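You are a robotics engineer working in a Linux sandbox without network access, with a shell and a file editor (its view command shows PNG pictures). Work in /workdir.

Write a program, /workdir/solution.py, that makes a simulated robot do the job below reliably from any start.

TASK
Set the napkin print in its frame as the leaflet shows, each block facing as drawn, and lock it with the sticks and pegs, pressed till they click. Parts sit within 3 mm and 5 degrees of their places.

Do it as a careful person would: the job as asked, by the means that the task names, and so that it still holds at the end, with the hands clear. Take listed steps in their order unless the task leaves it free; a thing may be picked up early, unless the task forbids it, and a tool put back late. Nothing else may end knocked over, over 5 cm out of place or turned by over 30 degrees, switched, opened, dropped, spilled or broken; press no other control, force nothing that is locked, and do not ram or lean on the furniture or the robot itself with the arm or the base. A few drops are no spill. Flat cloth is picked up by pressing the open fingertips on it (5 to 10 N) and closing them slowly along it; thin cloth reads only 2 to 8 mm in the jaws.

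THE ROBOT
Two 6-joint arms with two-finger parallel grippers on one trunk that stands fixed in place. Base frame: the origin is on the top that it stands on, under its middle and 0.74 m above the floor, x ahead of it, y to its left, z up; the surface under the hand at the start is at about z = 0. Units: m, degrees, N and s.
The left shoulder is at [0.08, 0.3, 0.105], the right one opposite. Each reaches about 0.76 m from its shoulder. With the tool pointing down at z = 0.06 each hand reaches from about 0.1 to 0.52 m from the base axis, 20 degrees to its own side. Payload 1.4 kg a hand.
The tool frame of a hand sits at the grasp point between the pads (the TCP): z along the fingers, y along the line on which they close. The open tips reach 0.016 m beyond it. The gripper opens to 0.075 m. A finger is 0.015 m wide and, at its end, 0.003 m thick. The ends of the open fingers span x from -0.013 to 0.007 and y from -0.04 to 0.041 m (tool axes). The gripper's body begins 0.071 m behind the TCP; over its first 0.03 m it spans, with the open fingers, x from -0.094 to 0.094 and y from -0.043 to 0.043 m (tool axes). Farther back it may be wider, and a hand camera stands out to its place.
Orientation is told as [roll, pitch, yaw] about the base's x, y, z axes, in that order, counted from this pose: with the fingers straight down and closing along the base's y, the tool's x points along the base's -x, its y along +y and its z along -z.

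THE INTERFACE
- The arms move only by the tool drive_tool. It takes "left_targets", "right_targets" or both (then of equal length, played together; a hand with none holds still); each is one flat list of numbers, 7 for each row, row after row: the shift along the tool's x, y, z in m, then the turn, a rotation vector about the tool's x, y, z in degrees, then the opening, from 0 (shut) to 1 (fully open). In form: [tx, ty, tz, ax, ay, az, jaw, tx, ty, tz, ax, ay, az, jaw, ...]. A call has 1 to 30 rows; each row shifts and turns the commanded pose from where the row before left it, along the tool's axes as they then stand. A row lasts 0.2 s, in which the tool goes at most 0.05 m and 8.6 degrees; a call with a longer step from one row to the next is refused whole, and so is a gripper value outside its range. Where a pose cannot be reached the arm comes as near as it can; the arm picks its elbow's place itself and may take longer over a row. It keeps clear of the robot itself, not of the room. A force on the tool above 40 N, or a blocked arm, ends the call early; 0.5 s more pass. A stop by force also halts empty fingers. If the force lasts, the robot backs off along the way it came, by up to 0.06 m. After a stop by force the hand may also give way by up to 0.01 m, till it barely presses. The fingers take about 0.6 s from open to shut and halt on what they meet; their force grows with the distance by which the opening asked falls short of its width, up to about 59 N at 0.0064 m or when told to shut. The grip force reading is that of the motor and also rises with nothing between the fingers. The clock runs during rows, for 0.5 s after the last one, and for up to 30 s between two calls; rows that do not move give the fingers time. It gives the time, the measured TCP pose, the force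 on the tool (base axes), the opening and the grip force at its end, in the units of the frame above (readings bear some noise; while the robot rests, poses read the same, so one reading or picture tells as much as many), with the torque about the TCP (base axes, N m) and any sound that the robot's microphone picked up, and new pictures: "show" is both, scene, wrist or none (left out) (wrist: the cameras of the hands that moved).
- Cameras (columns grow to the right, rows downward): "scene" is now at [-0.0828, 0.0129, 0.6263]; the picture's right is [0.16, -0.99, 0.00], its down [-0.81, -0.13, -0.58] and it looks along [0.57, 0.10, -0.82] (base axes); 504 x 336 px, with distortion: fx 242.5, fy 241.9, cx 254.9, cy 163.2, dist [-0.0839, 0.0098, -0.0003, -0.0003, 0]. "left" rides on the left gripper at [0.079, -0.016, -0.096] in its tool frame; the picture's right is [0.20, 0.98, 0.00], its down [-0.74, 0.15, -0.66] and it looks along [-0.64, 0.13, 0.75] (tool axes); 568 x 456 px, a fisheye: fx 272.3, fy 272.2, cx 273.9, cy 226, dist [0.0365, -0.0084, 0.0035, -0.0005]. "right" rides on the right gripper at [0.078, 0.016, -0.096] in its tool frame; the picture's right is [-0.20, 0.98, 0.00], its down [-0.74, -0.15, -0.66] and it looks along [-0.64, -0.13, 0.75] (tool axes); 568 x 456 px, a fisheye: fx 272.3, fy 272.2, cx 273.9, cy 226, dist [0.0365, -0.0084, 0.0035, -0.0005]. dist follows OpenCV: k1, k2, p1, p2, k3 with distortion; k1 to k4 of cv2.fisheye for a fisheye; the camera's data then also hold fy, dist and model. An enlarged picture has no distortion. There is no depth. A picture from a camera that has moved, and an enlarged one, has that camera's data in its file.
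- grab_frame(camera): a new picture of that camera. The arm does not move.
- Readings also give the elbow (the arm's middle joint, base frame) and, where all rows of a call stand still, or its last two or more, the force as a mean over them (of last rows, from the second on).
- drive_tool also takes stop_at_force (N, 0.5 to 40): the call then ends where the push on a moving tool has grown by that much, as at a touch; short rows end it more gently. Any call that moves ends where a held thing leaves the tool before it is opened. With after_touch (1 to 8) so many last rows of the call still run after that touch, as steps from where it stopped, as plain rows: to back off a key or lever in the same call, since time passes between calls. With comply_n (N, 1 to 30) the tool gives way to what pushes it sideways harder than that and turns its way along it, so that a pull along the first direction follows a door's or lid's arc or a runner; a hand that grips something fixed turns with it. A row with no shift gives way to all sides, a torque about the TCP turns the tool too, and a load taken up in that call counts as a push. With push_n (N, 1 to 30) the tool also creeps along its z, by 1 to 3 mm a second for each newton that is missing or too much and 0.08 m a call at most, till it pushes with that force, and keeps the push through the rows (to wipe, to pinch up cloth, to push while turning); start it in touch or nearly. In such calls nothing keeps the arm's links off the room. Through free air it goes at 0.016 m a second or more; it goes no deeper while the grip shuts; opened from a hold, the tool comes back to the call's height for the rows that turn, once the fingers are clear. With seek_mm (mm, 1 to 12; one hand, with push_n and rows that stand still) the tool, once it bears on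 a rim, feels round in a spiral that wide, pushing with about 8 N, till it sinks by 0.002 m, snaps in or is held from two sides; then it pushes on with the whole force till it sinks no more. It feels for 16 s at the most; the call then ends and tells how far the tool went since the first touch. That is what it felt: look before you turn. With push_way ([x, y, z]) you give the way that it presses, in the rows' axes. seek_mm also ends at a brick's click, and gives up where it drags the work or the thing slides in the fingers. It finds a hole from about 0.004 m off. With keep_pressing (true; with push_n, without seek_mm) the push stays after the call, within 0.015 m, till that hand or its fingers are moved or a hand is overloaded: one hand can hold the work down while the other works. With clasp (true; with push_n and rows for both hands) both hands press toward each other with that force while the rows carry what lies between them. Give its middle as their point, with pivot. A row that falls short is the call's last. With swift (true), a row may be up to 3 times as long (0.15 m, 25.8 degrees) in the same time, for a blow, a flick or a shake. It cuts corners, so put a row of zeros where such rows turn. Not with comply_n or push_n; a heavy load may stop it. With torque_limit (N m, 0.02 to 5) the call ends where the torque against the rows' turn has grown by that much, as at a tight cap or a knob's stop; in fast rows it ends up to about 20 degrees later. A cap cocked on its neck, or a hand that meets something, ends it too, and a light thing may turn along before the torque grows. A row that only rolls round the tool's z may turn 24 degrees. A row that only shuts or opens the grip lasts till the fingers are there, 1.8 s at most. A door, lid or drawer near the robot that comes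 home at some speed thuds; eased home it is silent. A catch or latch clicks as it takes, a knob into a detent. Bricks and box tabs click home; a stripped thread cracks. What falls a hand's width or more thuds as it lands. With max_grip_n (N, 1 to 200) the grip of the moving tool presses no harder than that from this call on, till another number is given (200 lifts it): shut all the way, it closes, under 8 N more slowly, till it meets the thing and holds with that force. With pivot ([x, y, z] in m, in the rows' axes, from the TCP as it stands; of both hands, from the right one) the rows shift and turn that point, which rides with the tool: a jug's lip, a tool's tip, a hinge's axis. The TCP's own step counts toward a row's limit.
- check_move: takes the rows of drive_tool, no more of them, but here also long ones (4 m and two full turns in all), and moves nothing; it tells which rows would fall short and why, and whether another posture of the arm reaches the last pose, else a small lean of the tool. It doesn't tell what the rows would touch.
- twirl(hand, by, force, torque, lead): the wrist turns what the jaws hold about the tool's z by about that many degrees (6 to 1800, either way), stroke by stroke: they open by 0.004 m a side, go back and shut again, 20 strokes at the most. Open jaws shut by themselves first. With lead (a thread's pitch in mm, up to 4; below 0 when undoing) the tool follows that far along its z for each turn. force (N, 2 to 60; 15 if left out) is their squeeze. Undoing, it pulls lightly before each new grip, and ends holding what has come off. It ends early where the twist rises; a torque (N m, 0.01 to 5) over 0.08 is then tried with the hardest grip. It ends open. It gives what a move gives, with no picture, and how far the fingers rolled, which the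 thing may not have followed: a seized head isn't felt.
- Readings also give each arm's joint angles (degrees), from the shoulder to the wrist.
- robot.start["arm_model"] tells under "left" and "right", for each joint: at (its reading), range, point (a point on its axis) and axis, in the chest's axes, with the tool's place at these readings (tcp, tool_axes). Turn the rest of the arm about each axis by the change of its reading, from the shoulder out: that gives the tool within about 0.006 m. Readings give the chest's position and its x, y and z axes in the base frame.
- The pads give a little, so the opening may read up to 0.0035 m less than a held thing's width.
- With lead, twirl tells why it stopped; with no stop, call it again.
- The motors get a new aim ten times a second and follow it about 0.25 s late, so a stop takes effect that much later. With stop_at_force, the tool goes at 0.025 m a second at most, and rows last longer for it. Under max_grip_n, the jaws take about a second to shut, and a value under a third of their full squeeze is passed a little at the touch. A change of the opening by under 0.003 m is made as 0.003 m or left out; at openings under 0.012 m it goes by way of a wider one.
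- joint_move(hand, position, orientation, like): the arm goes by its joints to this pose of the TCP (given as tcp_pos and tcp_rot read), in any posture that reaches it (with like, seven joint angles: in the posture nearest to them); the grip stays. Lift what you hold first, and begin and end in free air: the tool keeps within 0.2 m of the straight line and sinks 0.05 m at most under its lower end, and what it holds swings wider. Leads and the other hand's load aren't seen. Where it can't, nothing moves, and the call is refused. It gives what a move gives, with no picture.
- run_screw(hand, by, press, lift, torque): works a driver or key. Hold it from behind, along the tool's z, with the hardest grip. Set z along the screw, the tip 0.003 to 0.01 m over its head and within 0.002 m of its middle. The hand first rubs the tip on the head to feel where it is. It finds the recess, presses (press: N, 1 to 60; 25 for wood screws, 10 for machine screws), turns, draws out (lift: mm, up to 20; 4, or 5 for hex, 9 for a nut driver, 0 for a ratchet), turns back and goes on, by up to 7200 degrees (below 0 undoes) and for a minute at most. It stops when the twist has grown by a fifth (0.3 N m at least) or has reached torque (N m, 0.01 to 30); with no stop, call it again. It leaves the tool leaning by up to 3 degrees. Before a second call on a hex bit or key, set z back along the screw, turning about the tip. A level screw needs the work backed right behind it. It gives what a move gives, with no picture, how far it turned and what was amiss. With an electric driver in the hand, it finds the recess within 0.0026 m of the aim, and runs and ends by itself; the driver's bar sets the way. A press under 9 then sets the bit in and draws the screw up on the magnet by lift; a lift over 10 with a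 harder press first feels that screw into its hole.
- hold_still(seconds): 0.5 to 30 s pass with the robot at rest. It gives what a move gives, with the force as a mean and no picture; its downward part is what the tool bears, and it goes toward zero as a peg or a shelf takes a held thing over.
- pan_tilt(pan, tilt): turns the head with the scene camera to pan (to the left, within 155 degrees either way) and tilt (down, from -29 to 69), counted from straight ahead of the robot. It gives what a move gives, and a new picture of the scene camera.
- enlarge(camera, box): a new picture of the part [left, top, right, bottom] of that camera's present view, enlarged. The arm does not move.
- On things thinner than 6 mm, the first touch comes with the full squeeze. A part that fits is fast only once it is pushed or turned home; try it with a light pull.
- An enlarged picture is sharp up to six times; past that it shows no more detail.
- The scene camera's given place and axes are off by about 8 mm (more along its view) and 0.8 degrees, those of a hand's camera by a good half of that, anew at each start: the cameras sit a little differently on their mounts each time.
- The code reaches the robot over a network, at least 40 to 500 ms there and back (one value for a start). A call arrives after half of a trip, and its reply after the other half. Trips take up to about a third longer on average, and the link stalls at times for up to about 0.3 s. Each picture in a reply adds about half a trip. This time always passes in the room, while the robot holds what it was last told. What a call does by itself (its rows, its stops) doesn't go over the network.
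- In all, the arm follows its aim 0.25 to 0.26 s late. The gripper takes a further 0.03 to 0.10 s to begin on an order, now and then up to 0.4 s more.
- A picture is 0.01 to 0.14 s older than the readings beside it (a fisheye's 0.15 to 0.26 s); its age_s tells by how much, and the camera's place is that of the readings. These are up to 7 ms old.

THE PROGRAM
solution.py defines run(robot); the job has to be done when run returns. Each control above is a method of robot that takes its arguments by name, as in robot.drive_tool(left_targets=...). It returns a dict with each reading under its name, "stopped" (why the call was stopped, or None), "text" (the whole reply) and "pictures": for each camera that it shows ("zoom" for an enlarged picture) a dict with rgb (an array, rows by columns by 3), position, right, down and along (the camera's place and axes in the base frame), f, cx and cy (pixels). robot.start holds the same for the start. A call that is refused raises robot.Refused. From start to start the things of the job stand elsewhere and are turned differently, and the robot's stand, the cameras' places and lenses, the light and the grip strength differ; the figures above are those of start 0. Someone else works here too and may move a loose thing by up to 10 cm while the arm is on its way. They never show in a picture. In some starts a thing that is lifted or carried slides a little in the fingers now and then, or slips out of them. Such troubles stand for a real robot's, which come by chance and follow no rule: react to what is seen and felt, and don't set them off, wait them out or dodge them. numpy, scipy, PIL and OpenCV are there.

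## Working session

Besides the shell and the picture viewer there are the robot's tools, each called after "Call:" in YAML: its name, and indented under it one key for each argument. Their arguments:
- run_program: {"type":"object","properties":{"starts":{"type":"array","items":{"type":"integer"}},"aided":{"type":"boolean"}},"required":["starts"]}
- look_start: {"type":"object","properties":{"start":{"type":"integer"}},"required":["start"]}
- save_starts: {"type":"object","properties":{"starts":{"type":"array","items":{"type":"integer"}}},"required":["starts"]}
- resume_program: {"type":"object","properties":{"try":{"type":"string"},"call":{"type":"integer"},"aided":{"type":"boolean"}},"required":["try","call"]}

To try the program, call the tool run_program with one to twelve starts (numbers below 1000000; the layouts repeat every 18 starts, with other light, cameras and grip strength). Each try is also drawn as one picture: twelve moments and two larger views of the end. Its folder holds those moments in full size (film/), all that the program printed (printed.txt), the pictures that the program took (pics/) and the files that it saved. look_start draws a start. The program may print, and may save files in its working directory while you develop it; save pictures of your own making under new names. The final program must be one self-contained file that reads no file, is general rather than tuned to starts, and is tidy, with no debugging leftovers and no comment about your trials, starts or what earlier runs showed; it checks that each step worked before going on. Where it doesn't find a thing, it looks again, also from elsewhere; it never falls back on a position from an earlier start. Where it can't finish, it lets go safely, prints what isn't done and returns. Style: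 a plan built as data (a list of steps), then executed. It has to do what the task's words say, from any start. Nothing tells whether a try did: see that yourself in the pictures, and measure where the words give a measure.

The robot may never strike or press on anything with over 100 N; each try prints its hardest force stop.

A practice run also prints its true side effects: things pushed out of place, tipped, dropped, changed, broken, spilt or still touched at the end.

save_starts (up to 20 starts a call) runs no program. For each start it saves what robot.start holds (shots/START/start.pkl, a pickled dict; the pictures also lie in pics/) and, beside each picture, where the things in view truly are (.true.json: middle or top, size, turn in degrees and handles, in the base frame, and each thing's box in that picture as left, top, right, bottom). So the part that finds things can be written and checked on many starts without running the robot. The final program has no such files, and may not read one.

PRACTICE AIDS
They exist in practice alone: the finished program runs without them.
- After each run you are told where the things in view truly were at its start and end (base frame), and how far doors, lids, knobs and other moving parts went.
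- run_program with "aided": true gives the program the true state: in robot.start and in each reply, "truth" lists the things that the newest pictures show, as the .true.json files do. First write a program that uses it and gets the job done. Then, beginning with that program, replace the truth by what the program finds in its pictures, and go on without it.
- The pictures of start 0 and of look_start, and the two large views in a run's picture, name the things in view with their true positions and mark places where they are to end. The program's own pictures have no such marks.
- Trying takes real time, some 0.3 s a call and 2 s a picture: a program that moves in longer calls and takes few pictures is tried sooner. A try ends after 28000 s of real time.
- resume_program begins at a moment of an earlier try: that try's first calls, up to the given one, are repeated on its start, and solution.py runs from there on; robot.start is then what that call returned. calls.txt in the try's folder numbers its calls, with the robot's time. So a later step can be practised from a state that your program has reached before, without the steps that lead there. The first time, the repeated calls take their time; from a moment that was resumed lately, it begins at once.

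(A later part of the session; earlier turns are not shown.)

```bash
cd /workdir; ls dev; wc -l dev/k_*.py; cat dev/r.sh dev/b.sh dev/lg.sh; ls runs | tail -12
```

```text
b.sh
base0.py
cam0.py
draw.py
e1.py
e2.py
e3.py
e4.py
e5.py
e6.py
e7.py
ed.py
hand0.py
k_edges.py
k_find.py
k_geom.py
k_hand.py
k_job.py
k_kin.py
k_plan.py
k_run.py
k_shapes.py
k_steps.py
k_view.py
k_world.py
lg.sh
load.py
mk.sh
mont.py
plot.py
r.sh
rp.py
sv.py
x0.py
x1.py
x2.py
x3.py
x4.py
x5.py
x6.py
x7.py
x8.py
   228 dev/k_edges.py
   188 dev/k_find.py
    97 dev/k_geom.py
   316 dev/k_hand.py
   546 dev/k_job.py
    72 dev/k_kin.py
   181 dev/k_plan.py
    15 dev/k_run.py
   197 dev/k_shapes.py
    37 dev/k_steps.py
    58 dev/k_view.py
   241 dev/k_world.py
  2176 total
#!/bin/bash
# usage: r.sh [NNN_startK CALL [LIMIT]]  -> spy build that resumes there
cd /workdir/dev
if [ -n "$1" ]; then P=$(printf "/workdir/runs/%s/s%04d.pkl" $1 $2); ls $P >/dev/null; sed -i "s#^_run=run;RESUME=.*#_run=run;RESUME='$P'#" x1.py; else sed -i "s#^_run=run;RESUME=.*#_run=run;RESUME=None#" x1.py; fi
sed -i "s#^LIMIT=.*#LIMIT=${3:-9999}#" x1.py
./b.sh x1 $X
#!/bin/bash
/workdir/dev/mk.sh k_geom k_kin k_view k_edges k_shapes k_hand k_world k_find k_plan k_steps k_job k_run "$@"
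#!/bin/bash
grep -v "glance\|grip 0\|fingers\|!! \|bear\|misfit\|moved\|lag${2:+\\|$2}" /workdir/runs/$1/log.txt | cut -c1-190
036_start223
037_start220
038_start220
039_start220
040_start220
041_start235
041_start237
041_start238
041_start242
041_start246
041_start249
042_start235
```

```bash
cd /workdir; cat dev/k_job.py
```

```text
class Arms:
    """Gets the two arms about, one at a time, and looks with them and with the head."""

    OVERHEAD = 55.0

    def __init__(self, robot):
        self.robot, self.world, self.busy, self.scene = robot, None, None, None
        self.hands = [Hand(robot, "left"), Hand(robot, "right")]

    def outline(self, hand):
        points = gripper_points(round(hand.jaw if hand.held is None else hand.width))
        return points if hand.held is None else np.vstack([points, carry(hand.grip, hand.held.shape.skin[::3])])

    def ascent(self, hand, T, height):
        return hand.ascent(T, max(0, height - carry(T, self.outline(hand))[:, 2].min()))

    def make_way(self, hand):
        if self.busy is not hand:
            self.park()

    def claim(self, hand, opening, *poses):
        """Readies an empty hand, and tells whether it can work at some poses; one where it cannot is shunned."""
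        self.make_way(hand)
        if hand.jaw != opening:
            hand.open(opening)
        for T in poses:
            if not hand.gets_to(T):
                hand.shun(T, np.inf)
                return False
        return True

    def travel(self, hand, T, tremble=False):
        self.make_way(hand)
        self.busy = hand
        self.fly(hand, T, tremble)

    def fly(self, hand, T, tremble=False):
        """Up, over everything that lies about, and down again."""
        obstacles, ways = self.world.obstacles(but=hand.held), []
        for tucked, height in itertools.product((False, True), (self.OVERHEAD, self.OVERHEAD + 30)):
            up, descent = hand.way(self.ascent(hand, hand.goal, height), 14), self.ascent(hand, T, height)[::-1]
            over, down = hand.posture(descent[0]), hand.way(descent, 14)
            stops = [up[-1], *[hand.tucked(end) for end in (up[-1], over) if tucked], over]
            across = [joints for a, b in zip(stops, stops[1:]) for joints in hand.swing_to(a, b)]
            tools = np.array([hand.calibration.tool(joints) for joints in across])
            ways.append((clearance(carry(tools, self.outline(hand)), obstacles).min(), up + across, down))
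            if ways[-1][0] > 10:
                break
        _, across, down = max(ways, key=lambda way: way[0])
        hand.play(across)
        hand.catch_up()
        hand.play(down, tremble)

    @staticmethod
    def parking(hand):
        outward = turn(math.copysign(100, hand.linkage.base[1]) * Z)
        return pose(hand.linkage.base + outward @ (320, 0, 130), outward @ DOWN)

    def park(self):
        if self.busy:
            self.fly(self.busy, self.parking(self.busy))
        self.busy = None

    def clear_view(self):
        """Parks both arms before anything is known of the room: they are drawn in first, and only then swung out."""
        for hand in self.hands:
            parked = hand.posture(self.parking(hand))
            stops = [hand.wanted, hand.tucked(hand.wanted), hand.tucked(parked), parked]
            hand.play([joints for a, b in zip(stops, stops[1:]) for joints in hand.swing_to(a, b)])
            hand.anchor()

    def choose(self, tools, costs, opening, room, purpose, later=()):
        """Which hand is to take which of some tool poses: the cheapest within reach that has so much room around it.

        `later` holds further lists of poses that the hand has to go on to.
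        """
        stages, costs = np.array([tools, *later]), np.array(costs, float)
        while len(left := np.flatnonzero(np.isfinite(costs))):
            totals = np.full((len(self.hands), len(costs)), np.inf)
            for total, hand in zip(totals, self.hands):
                total[left] = np.max([reach_cost(self.world, hand, stage[left]) for stage in stages], 0) + 0.4 * (hand is not self.busy)
            costs[np.isinf(totals).all(0)] = np.inf
            cheapest = np.argsort(costs + totals.min(0))[:200]
            costs[cheapest[room_for(stages[0, cheapest], [opening] * len(cheapest), self.world.obstacles()) <= room]] = np.inf
            for best in cheapest[np.isfinite(costs[cheapest])][:1]:
                if self.claim(hand := self.hands[totals[:, best].argmin()], opening, *stages[:, best]):
                    return hand, best
        raise Trouble(f"no hand can get there to {purpose}")

    def overview(self, pan):
        """One sharp view of the table, joined from enlarged pictures of the scene camera."""
        whole = self.scene = View(self.robot.pan_tilt(pan=pan, tilt=58)["pictures"]["scene"])
        tile = np.array([128, 85])
        table = whole.pixels(carry(inv(whole.pose), [(x, y, 0) for x in (50, 590) for y in (-620, 0, 620)]))
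        low, high = np.maximum(table.min(0), 6), np.minimum(table.max(0), whole.size - 6)
        starts = [np.linspace(a, b - size, math.ceil((b - a - 6) / (size - 6))).round() for a, b, size in zip(low, high, tile)]
        boxes = [[int(v) for v in (*corner, *(corner + tile))] for corner in itertools.product(*starts)]
        return mosaic([self.robot.enlarge(camera="scene", box=box)["pictures"]["zoom"] for box in boxes])

    def survey(self, pan=0):
        """Parks the arms and brings what is known of the table up to date."""
        self.park()
        for aside in (0, 15, -15):
            view = self.overview(pan + aside)
            if (seen := find_board(view)) is not None:
                break
        else:
            raise Trouble("the board with the frame is not to be seen")
        world = self.world = self.world or World(board_on_table(view.pose, seen))
        world.head = world.board @ inv(seen)
        glance = Glance(view, world.head)
        search = Search(glance)
        if world.leaflet is None:
            world.leaflet = find_leaflet(world, search)
        world.parts = [part for part in world.parts if world.still_there(glance, part)]
        find_parts(world, glance, search)

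    def close_up(self, hand):
        """The scene camera's sharpest glance at the frame, with a hand in front of it."""
        world = self.world
        expected = inv(world.head) @ world.frame
        middle = self.scene.pixels(carry(expected, -15 * X))
        view = View(self.robot.enlarge(camera="scene", box=[round(v) for v in (*middle - (42, 28), *middle + (42, 28))])["pictures"]["zoom"])
        glance = Glance(view, world.head, blinds=hand.fingers())
        found = fit(view, FRAME, expected, spread(2, 0.1), world.screens(glance, landmarks=False), (5, 3))
        glance.camera, glance.match = world.frame @ inv(found.pose), found.match
        return glance

    def calibrate(self, hand):
        """Learns where a hand's camera sits and how the arm errs, from its fingers and from views of the frame."""
        base, side, sightings = hand.linkage.base, np.sign(hand.linkage.base[1]), []
        for bearing, radius in ((-70, 190), (0, 200), (45, 260)):
            axes = turn(side * bearing * Z)
            self.travel(hand, pose(base + axes @ (radius, 0, 85), turn(-side * 30 * Z) @ axes @ DOWN))
            sightings.append(find_fingers(hand))
            if sightings[-1].match > 0.75:
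                break
        hand.mount = max(sightings, key=by_match).pose
        toward = self.world.frame[:3, 3] * [1, 1, 0] - base
        axes, reach = turn(heading(toward) * Z), min(np.linalg.norm(toward), 380)
        views = (((-30, 0, 110), 0, 10, 0), ((0, 0, 80), 80, 0, 0), ((0, 0, 80), -80, 0, 0), ((-60, 0, 80), 0, 35, 0),
                 ((-20, 50, 85), 0, 0, 30), ((-20, -50, 85), 20, 0, -30))
        good = 0
        for at, yaw, pitch, roll in views * 2:
            self.travel(hand, pose(base + axes @ (at + reach * X), axes @ turn(yaw * Z) @ turn(-pitch * Y) @ turn(roll * X) @ DOWN))
            good += self.world.glance(hand).match > 0
            if good == len(views):
                return
        raise Trouble(f"the {hand.side} hand's camera does not find the frame")

    def prepare(self):
        self.clear_view()
        self.survey()
        for hand in self.hands:
            self.calibrate(hand)
        shifts = [hand.calibration.base() for hand in self.hands]
        self.world.robot = [solid.moved(T) for solid, T in zip(ROBOT_STAND, [np.mean(shifts, 0), *shifts])]

    def look_at(self, point, facing):
        """A hand camera's glance at a point, from as near to the direction `facing` as the arms allow."""
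        ways = [turn(yaw * Z) @ turn(lean * Y) @ DOWN for yaw in range(0, 360, 20) for lean in (-30, -15, 0, 15, 30)]
        tools = [pose(point, R) @ pose((back, 0, -75)) for R in ways for back in (0, 50)]
        squarely = unit(carry(np.array(tools), [self.hands[0].mount[:3, 3]])[:, 0] - point) @ facing
        hand, best = self.choose(tools, np.where(squarely > 0.3, -4 * squarely, np.inf), WIDE_OPEN, 10, "look")
        self.travel(hand, tools[best])
        return self.world.glance(hand)

    def look_for(self, kind):
        """Searches the table anew, with the head and then with the hands, until a loose part of a kind turns up."""
        def found():
            return any(part.kind == kind and part.step is None for part in self.world.parts)

        for pan in (0, 20, -20):
            self.survey(pan)
            if found():
                return
        for y, x in itertools.product(range(-480, 481, 120), (150, 0, -170)):
            with contextlib.suppress(Trouble):
                glance = self.look_at(carry(self.world.board, (x, y, 20)), Z)
                find_parts(self.world, glance, Search(glance))
            if found():
                return
        raise Defeat(f"no {kind} is to be found")


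class Job(Arms):
    """The skills, from carrying one part to setting the whole print."""

    GRIP = 55

    # Taking and leaving.

    def pick(self, part, hop):
        """Takes a part as planned; returns False if the plan turns out not to fit."""
        hand, planned, wide = hop.hand, part.pose, min(hop.width + 24, WIDE_OPEN)
        if not self.claim(hand, wide, part.pose @ hop.grasp, hop.release @ hop.grasp):
            return False
        self.travel(hand, part.pose @ hop.grasp @ pose(-50 * Z))
        for opening, back in ((wide, 22), (hop.width + Route.PICK_GAP, 0)):
            glance = self.world.glance(hand)
            if self.world.examine(glance, part) < SEEN:
                raise Trouble(f"the {part.kind} is not where it was")
            distance, rotation = apart(part.pose, planned)
            if distance > 6 or rotation > 8:
                hand.shun(planned @ hop.grasp, 0.2 if glance.match else 1.0)
                return False
            hand.jaw = opening
            hand.settle(part.pose @ hop.grasp @ pose(-back * Z))
        hand.open(0, max_grip_n=self.GRIP)
        if not hop.width - 4.5 < hand.width < hop.width + 2:
            raise Trouble(f"the grip on the {part.kind} reads {hand.width:.1f} mm")
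        expected = inv(hop.grasp)
        hand.held, hand.taken_at = part, part.pose
        hand.grip = pose((inv(hand.tool) @ part.pose)[:3, 3] * [1, 0, 1] + expected[1, 3] * Y, expected)
        return True

    def check_grip(self, hand):
        """Looks at the frame and at the part in the fingers, and corrects both the arm and the grip by that."""
        glance, part = self.world.glance(hand), hand.held
        tool = glance.camera @ inv(hand.mount)

        def sighting(shift=0 * X, spin=0):
            start = tool @ turned(shifted(hand.grip, shift), spin * Y, TIP * Z)
            return self.world.locate(glance, part, start, (2.5, 0.4, 2.5), (0.8, 4, 0.8), axes=tool[:3, :3])

        found = sighting()
        if found.match < 0.68:
            slides = itertools.product((0 * X, 6 * X, -6 * X, 5 * Z, -5 * Z), (0, -10, 10))
            other = max((sighting(*slide) for slide in slides), key=by_match)
            found = other if other.match > found.match + 0.12 else found
        if found.match < (0.35 if "stick" in part.kind else 0.45):
            raise Trouble(f"the {part.kind} has slipped")
        hand.grip, part.pose = inv(tool) @ found.pose, found.pose
        return found.match

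    def let_go(self, hand, rest, gap, away):
        hand.held.pose, hand.held = rest, None
        hand.open(hand.width + 1 + Route.RELEASE_GAP)
        if gap > Route.RELEASE_GAP:
            hand.open(hand.width + gap - Route.RELEASE_GAP)
        hand.move(shifted(hand.goal, away), step=8)

    def put_down(self, hand, release, rest):
        part = hand.held
        self.travel(hand, shifted(release, 20 * Z) @ inv(hand.grip))
        self.check_grip(hand)
        hand.settle(shifted(release, 1 * Z) @ inv(hand.grip))
        hand.move(shifted(release, -1.5 * Z) @ inv(hand.grip), step=2)
        self.let_go(hand, rest, 14, -45 * hand.goal[:3, 2])
        if self.world.examine(self.world.glance(hand), part) < SEEN:
            raise Trouble(f"the {part.kind} does not lie where it was put")

    def sweep(self, part):
        """Pushes a part that no hand can take out into the open with the shut fingertips."""
        world, middle = self.world, part.pose[:3, 3]
        outline, ground = carry(part.pose, part.shape.skin), world.ground(middle)
        others = [solid for solid in world.obstacles(but=part) if solid.corners[:, 2].max() > outline[:, 2].min() + 3]
        leanings = [turn(lean * turn(a * Z) @ X) for lean in (15, 30, 45, 55) for a in range(0, 360, 45)]
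        attitudes = [R @ turn(yaw * Z) @ DOWN for R in (np.eye(3), *leanings) for yaw in range(0, 360, 30)]
        tools, costs, strokes = [], [], []
        for way in turn(np.outer(range(0, 360, 15), Z)) @ X:
            shifts = np.outer(np.arange(0, 81, 5), way)
            room = clearance(outline + shifts[:, None], others, 25.0)
            free = np.logical_and.accumulate((room > min(room[0], 8) - 0.5) & world.within_bounds((middle + shifts) * [1, 1, 0]))
            elbow_room = clearance((middle + shifts)[:, None], world.robot + world.furniture(), 110.0)
            gains = free * (room + elbow_room / 2 + np.minimum(np.linalg.norm(middle + shifts, axis=1), 350) / 10)
            if gains[best := gains.argmax()] > gains[0] + 5:
                tip = middle * [1, 1, 0] + ((outline - middle) @ way).min() * way + (ground + min(8, middle[2] - ground)) * Z
                for aside in (0, 6, -6):
                    tools += [pose(tip - 9 * way + aside * np.cross(Z, way), R) @ pose(-TIP * Z) for R in attitudes]
                    costs += [abs(aside) / 12 - gains[best] / 15] * len(attitudes)
                    strokes += [shifts[best] + 6 * way] * len(attitudes)
        halfway, ends = ([shifted(T, share * stroke) for T, stroke in zip(tools, strokes)] for share in (0.4, 1))
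        hand, best = self.choose(tools, costs, 0, 2, f"take the {part.kind}", (halfway, ends))
        self.travel(hand, tools[best] @ pose(-35 * Z))
        world.glance(hand)
        hand.settle(tools[best])
        hand.move(ends[best], shifted(ends[best], -5 * unit(strokes[best])), step=4)
        self.survey()

    def recover(self):
        """Puts back what is still held, frees the fingers, and looks over the table."""
        if hand := self.busy:
            hand.play(hand.swing_to(hand.wanted, hand.joints, 8))
            if hand.held and hand.width > 5:
                with contextlib.suppress(Trouble):
                    self.fly(hand, shifted(hand.taken_at, Z) @ inv(hand.grip))
                hand.held.pose = hand.tool @ hand.grip
            hand.held = None
            if hand.jaw == 0 and hand.width > 3:
                hand.open(hand.width + 6)
            self.park()
            hand.anchor()
        if self.world:
            self.survey()

    # Setting parts in the frame.

    def packed(self, step):
        """A part's place as the parts already set allow it."""
        T, half = step.pose, np.abs(step.pose[:3, :3]) @ SHAPES[step.kind].half
        for part in self.world.parts:
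            if part.step not in (None, step) and part.kind != "peg":
                due, now = (carry(P, part.shape.corners) for P in (part.step.pose, inv(self.world.frame) @ part.pose))
                beyond = due.min(0) - step.pose[:3, 3] - half
                beside = np.abs(due.mean(0) - step.pose[:3, 3]) - half - np.ptp(due, axis=0) / 2
                for axis in (0, 1):
                    if abs(beyond[axis]) < 2 and beside[1 - axis] < 2:
                        T[axis, 3] = min(T[axis, 3], now[:, axis].min() - half[axis])
        return T

    def goals(self, step):
        """Where a part may be let go: at its place, or a finger's breadth short of it."""
        if step.kind == "peg":
            return [Drop(self.world.frame @ step.pose @ pose(axes=turn(yaw * Z))) for yaw in range(0, 360, 15)]
        place = self.packed(step)
        gaps = {"long stick": [(7, 0), (9, 0)], "short stick": [(0, 8.5), (0, 10)]}.get(step.kind, [(0, 0), (8, 0), (0, 8)])
        return [Drop(self.world.frame @ shifted(place, (-x, -y, 0)) @ pose(axes=R), None, (x + y) / 10)
                for x, y in gaps for R in step.likenesses()]

    def lower_block(self, step, hand, release):
        """Lowers a block or a stick a little clear of its neighbours and slides it up to them."""
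        frame = self.world.frame
        free = np.abs((inv(frame) @ release)[:2, 3] - self.packed(step)[:2, 3]) < 4
        slide = frame[:3, :2] @ free
        entry = shifted(release, -3.5 * slide)
        self.come_down(hand, entry, 27, 2)
        path = [shifted(entry, 1.2 * Z), shifted(release, 1.2 * Z + 2.5 * slide), shifted(release, -1.5 * Z + slide)]
        hand.move(*[T @ inv(hand.grip) for T in path], step=2)

    def lower_long_stick(self, step, hand, release):
        """The stick just fits between the walls: one end goes in first, up to its wall, and then the other."""
        for way in (self.world.frame[:3, 1], -self.world.frame[:3, 1]):
            entry = turned(shifted(release, 11 * (Z - way)), 7 * np.cross(Z, way))
            self.come_down(hand, entry, 27, 3)
            path = [shifted(entry, 2 * Z + 19 * way), shifted(release, 8 * way + Z), shifted(release, 5 * way - 2 * Z), shifted(release, -2 * Z)]
            hand.move(*[T @ inv(hand.grip) for T in path], step=2)
            if hand.height_over(release) < 2.2:
                return
        raise Trouble(f"the {step.name} does not go down between the walls")

    def sight_peg(self, hand, height_known=False):
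        """Corrects the grip by the scene camera, since the hand's own camera tells the peg's distance only roughly."""
        part = hand.held
        part.pose = T = hand.tool @ hand.grip
        glance, sight = self.close_up(hand), unit((T - hand.tool @ hand.mount)[:3, 3])
        axes, doubt, starts = turn(swing(Z, sight)), (0.8, 0.8, 4), np.outer(range(-6, 7, 2), sight)
        if height_known:
            axes, doubt, starts = np.eye(3), (2, 2, 0.2), 1.5 * np.array([0 * X, X, -X, Y, -Y])
        found = max((self.world.locate(glance, part, shifted(T, start), doubt, 1.5, (5, 3), axes, T) for start in starts),
                    key=by_match)
        if found.match > 0.42 and glance.match > 0.4:
            hand.grip = inv(hand.tool) @ found.pose
        return found.match

    def lower_peg(self, step, hand, release):
        """Touches the floor beside the hole, takes aim from there, and feels for the hole with the peg's pilot, and presses."""
        toward = self.world.frame[:3, :3] @ -nearest_axis((step.x, step.y, 0))
        along = np.cross(Z, toward)

        def at(inward, aside, up):
            return shifted(release, inward * toward + aside * along + up * Z) @ inv(hand.grip)

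        def borne_down(T):
            hand.bear(-12 * Z, hand.posture(T), tremble=True)
            return hand.tool[2, 3]

        self.travel(hand, at(-2.2, 0, 32), tremble=True)
        self.check_grip(hand)
        hand.settle(at(-2.2, 0, 24))
        self.sight_peg(hand)
        hand.settle(at(-2.2, 8, 13))
        hand.move(at(-2.2, 8, 1), step=2)
        if not 2 < hand.height_over(release) < 12:
            raise Trouble(f"the {step.name} does not touch the floor where it should")
        touching = shifted(hand.tool, -Z)
        floor = borne_down(touching)
        hand.bear(-2 * Z, hand.posture(touching))
        hand.grip = inv(hand.tool) @ shifted(hand.tool @ hand.grip, (PILOT - hand.height_over(release)) * Z)
        self.sight_peg(hand, height_known=True)
        hand.heard, rise = "", [touching, shifted(touching, 4 * Z)]
        spots = [(2.3 * x + 1.15 * (y % 2), 2.0 * y) for x, y in itertools.product(range(-2, 3), range(-2, 3))]
        for x, y in sorted(spots, key=lambda spot: math.hypot(spot[0] + 0.5, 1.3 * spot[1]))[:14]:
            inward, aside = np.array([toward, along]) @ self.world.frame[:3, :2] @ (x, y)
            hand.move(*rise, step=3)
            hand.settle(at(inward, aside, PILOT + 3))
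            hand.move(at(inward, aside, PILOT - 1), step=2)
            rise = [hand.goal, at(inward - 2, aside, PILOT + 3)]
            if borne_down(hand.goal) < floor - 0.9 or "snap" in hand.heard:
                hand.held.locked = hand.press(rise[0])
                return
        hand.move(*rise, at(-2.5, 0, PILOT + 5), step=3)
        raise Trouble(f"the {step.name} does not find its hole")

    def come_down(self, hand, entry, high, low):
        """Brings the held part down over a pose, correcting by a look at two heights."""
        self.travel(hand, shifted(entry, (high + 2) * Z) @ inv(hand.grip), tremble=True)
        self.check_grip(hand)
        hand.settle(shifted(entry, high * Z) @ inv(hand.grip))
        hand.settle(shifted(entry, low * Z) @ inv(hand.grip))
        self.check_grip(hand)

    def set_in(self, step, hand, release):
        part = hand.held
        {"peg": self.lower_peg, "long stick": self.lower_long_stick}.get(step.kind, self.lower_block)(step, hand, release)
        rest = shifted(release, 3 * Z * (not part.locked)) if step.kind == "peg" else self.world.rested(part.kind, hand.tool @ hand.grip)
        self.let_go(hand, rest, Route.RELEASE_GAP, 30 * Z)
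        part.step, part.pushes = step, 0
        if step.kind != "peg":
            self.check_place(hand, part, step)
        elif not part.locked:
            raise Trouble(f"the {step.name} does not click")

    def check_place(self, hand, part, step):
        part.step = None
        if self.world.examine(self.world.glance(hand), part) < SEEN or not self.belongs(part, step):
            raise Trouble(f"the {step.name} is not in its place")
        part.step = step

    def misfit(self, part, step):
        """How far a part is from a step's place: x, y, z and the angle."""
        now, due = inv(self.world.frame) @ part.pose, step.pose
        rotation = min(apart(now, due @ pose(axes=R))[1] for R in step.likenesses())
        return np.append(now[:3, 3] - due[:3, 3], angle(now[:3, 2], Z) if step.kind == "peg" else rotation)

    def belongs(self, part, step):
        """Whether a part stands so near a step's place that pushing or pressing will bring it home."""
        x, y, z, rotation = self.misfit(part, step)
        if step.kind == "peg":
            return math.hypot(x, y) < 7 and z < 6.5 and rotation < 22
        return -14 < x < 3 and -14 < y < 3 and z < 2.5 and rotation < 18

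    def push(self, part, axis):
        """Pushes a part home along one of the frame's axes with the shut fingertips."""
        frame, way = self.world.frame, self.world.frame[:3, axis]
        across, place = np.cross(Z, way), frame @ part.step.pose
        rear, home = ((carry(T, part.shape.corners) @ way).min() for T in (part.pose, place))
        touch = part.pose[:3, 3] * [1, 1, 0] + (rear - 3 - part.pose[:3, 3] @ way) * way
        if part.kind == "long stick":
            touch += HOLES[0, 1] * frame[:3, 1]
        tools, costs = [], []
        for height, side, roll, lean, gap in itertools.product((5, 11.5), (1, -1), (12, 22), range(-30, 31, 10), (3, 1.8)):
            axes = turn(-roll * across) @ turn(lean * way) @ np.column_stack([side * across, side * way, -Z])
            tip = touch + (BOARD_TOP + FLOOR + height + 6 * abs(math.sin(math.radians(lean)))) * Z
            tools.append(pose(tip - gap * way - TIP * axes[:, 2], axes))
            costs.append(height / 12 - gap / 10)
        part.pushes += 1
        hand, best = self.choose(tools, costs, 0, 1.2, f"push the {part.step.name}")
        start = tools[best]
        self.travel(hand, shifted(start, 24 * Z), tremble=True)
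        self.world.glance(hand)
        hand.settle(start)
        end = shifted(start, (home - 3 - carry(start, TIP * Z) @ way) * way)
        hand.move(end, step=2)
        hand.bear((5 if "stick" in part.kind else 2) * way)
        hand.play(hand.swing_to(hand.wanted, hand.posture(shifted(hand.tool, -2 * way)), 6))
        hand.move(shifted(hand.goal, 30 * Z - 3 * way), step=8)
        part.pose = shifted(pose(part.pose[:3, 3], nearest_like(part.pose, place)), -self.misfit(part, part.step)[axis] * way)
        self.check_place(hand, part, part.step)

    def press(self, part):
        """Takes a peg that stands loose in its hole by the head and presses it until it clicks."""
        home = self.world.frame @ part.step.pose
        ways = [turn(yaw * Z) @ turn(lean * Y) @ DOWN for yaw in range(0, 360, 15) for lean in (0, -10, -20)]
        tools = [pose(carry(home, 15 * Z), R) @ pose(-TIP * Z) for R in ways]
        hand, best = self.choose(tools, np.zeros(len(ways)), 34, 1, f"press the {part.step.name}")
        hand.heard, seated = "", tools[best]
        self.travel(hand, shifted(seated, 35 * Z), tremble=True)
        self.world.glance(hand)
        hand.settle(shifted(seated, 3 * Z))
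        hand.open(0, max_grip_n=self.GRIP)
        part.locked = hand.width > 15 and hand.press(hand.tool)
        hand.open(34)
        hand.move(shifted(hand.goal, 35 * Z), step=8)
        if not part.locked:
            hand.shun(seated, 0.4)
            raise Trouble(f"the {part.step.name} does not click")
        part.pose = home

    # Working through the plan.

    def fetch(self, step):
        """Carries a part for a step one leg of its way to the frame."""
        loose = [part for part in self.world.parts if part.kind == step.kind and part.step is None]
        for part in loose:
            if self.belongs(part, step):
                part.step = step
                return
        if not loose:
            return self.look_for(step.kind)
        goals = self.goals(step)
        hops = [(hop, part) for part in loose if (hop := Route(self.world, self.hands, part, goals).first_hop())]
        if not hops:
            return self.sweep(loose[0])
        hop, part = min(hops, key=lambda option: option[0].cost - 10 * self.world.in_frame(option[1].pose[:3, 3]))
        if not part.ink_known and part.looks < 4:
            part.looks += 1
            with contextlib.suppress(Trouble):
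                return self.world.examine(self.look_at(part.pose[:3, 3], part.pose[:3, 2]), part)
        taking = part.pose @ hop.grasp
        try:
            if self.pick(part, hop):
                if hop.rest is None:
                    self.set_in(step, hop.hand, hop.release)
                else:
                    self.put_down(hop.hand, hop.release, hop.rest)
        except Trouble:
            hop.hand.shun(taking, 0.8)
            raise

    def next_action(self, step):
        """What a step still needs, as a function to call; None once it is done."""
        part = self.world.part_for(step)
        if part is None:
            return lambda: self.fetch(step)
        if step.kind == "peg":
            return None if part.locked else lambda: self.press(part)
        later = PLAN[PLAN.index(step) + 1:]
        shut_in = [other for other in later if self.world.part_for(other) and (other.kind == "peg" or "stick" not in step.kind)]
        short = -self.misfit(part, step)[:2] * {"short stick": [0.3, 1], "long stick": [1, 0]}.get(step.kind, 1)
        if shut_in or part.pushes >= 3 or short.max() < (0.9 if "stick" in step.kind else 2.8):
            return None
        return lambda: self.push(part, short.argmax())

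    def is_done(self, step):
        part = self.world.part_for(step)
        return part is not None and (part.locked if step.kind == "peg" else np.all(np.abs(self.misfit(part, step)) < (3, 3, 3, 5)))

    def work(self, plan):
        troubles, upset = collections.Counter(), False
        for _ in range(150):
            action = self.recover if upset else next(filter(None, map(self.next_action, plan)), None)
            if action is None:
                return
            try:
                action()
                upset = False
            except (Trouble, self.robot.Refused) as trouble:
                troubles[str(trouble)] += 1
                if troubles.total() > 20 or troubles[str(trouble)] > 5:
                    break
                print(f"Trying again: {trouble}.")
                upset = True
        raise Defeat("too many attempts have failed")
```

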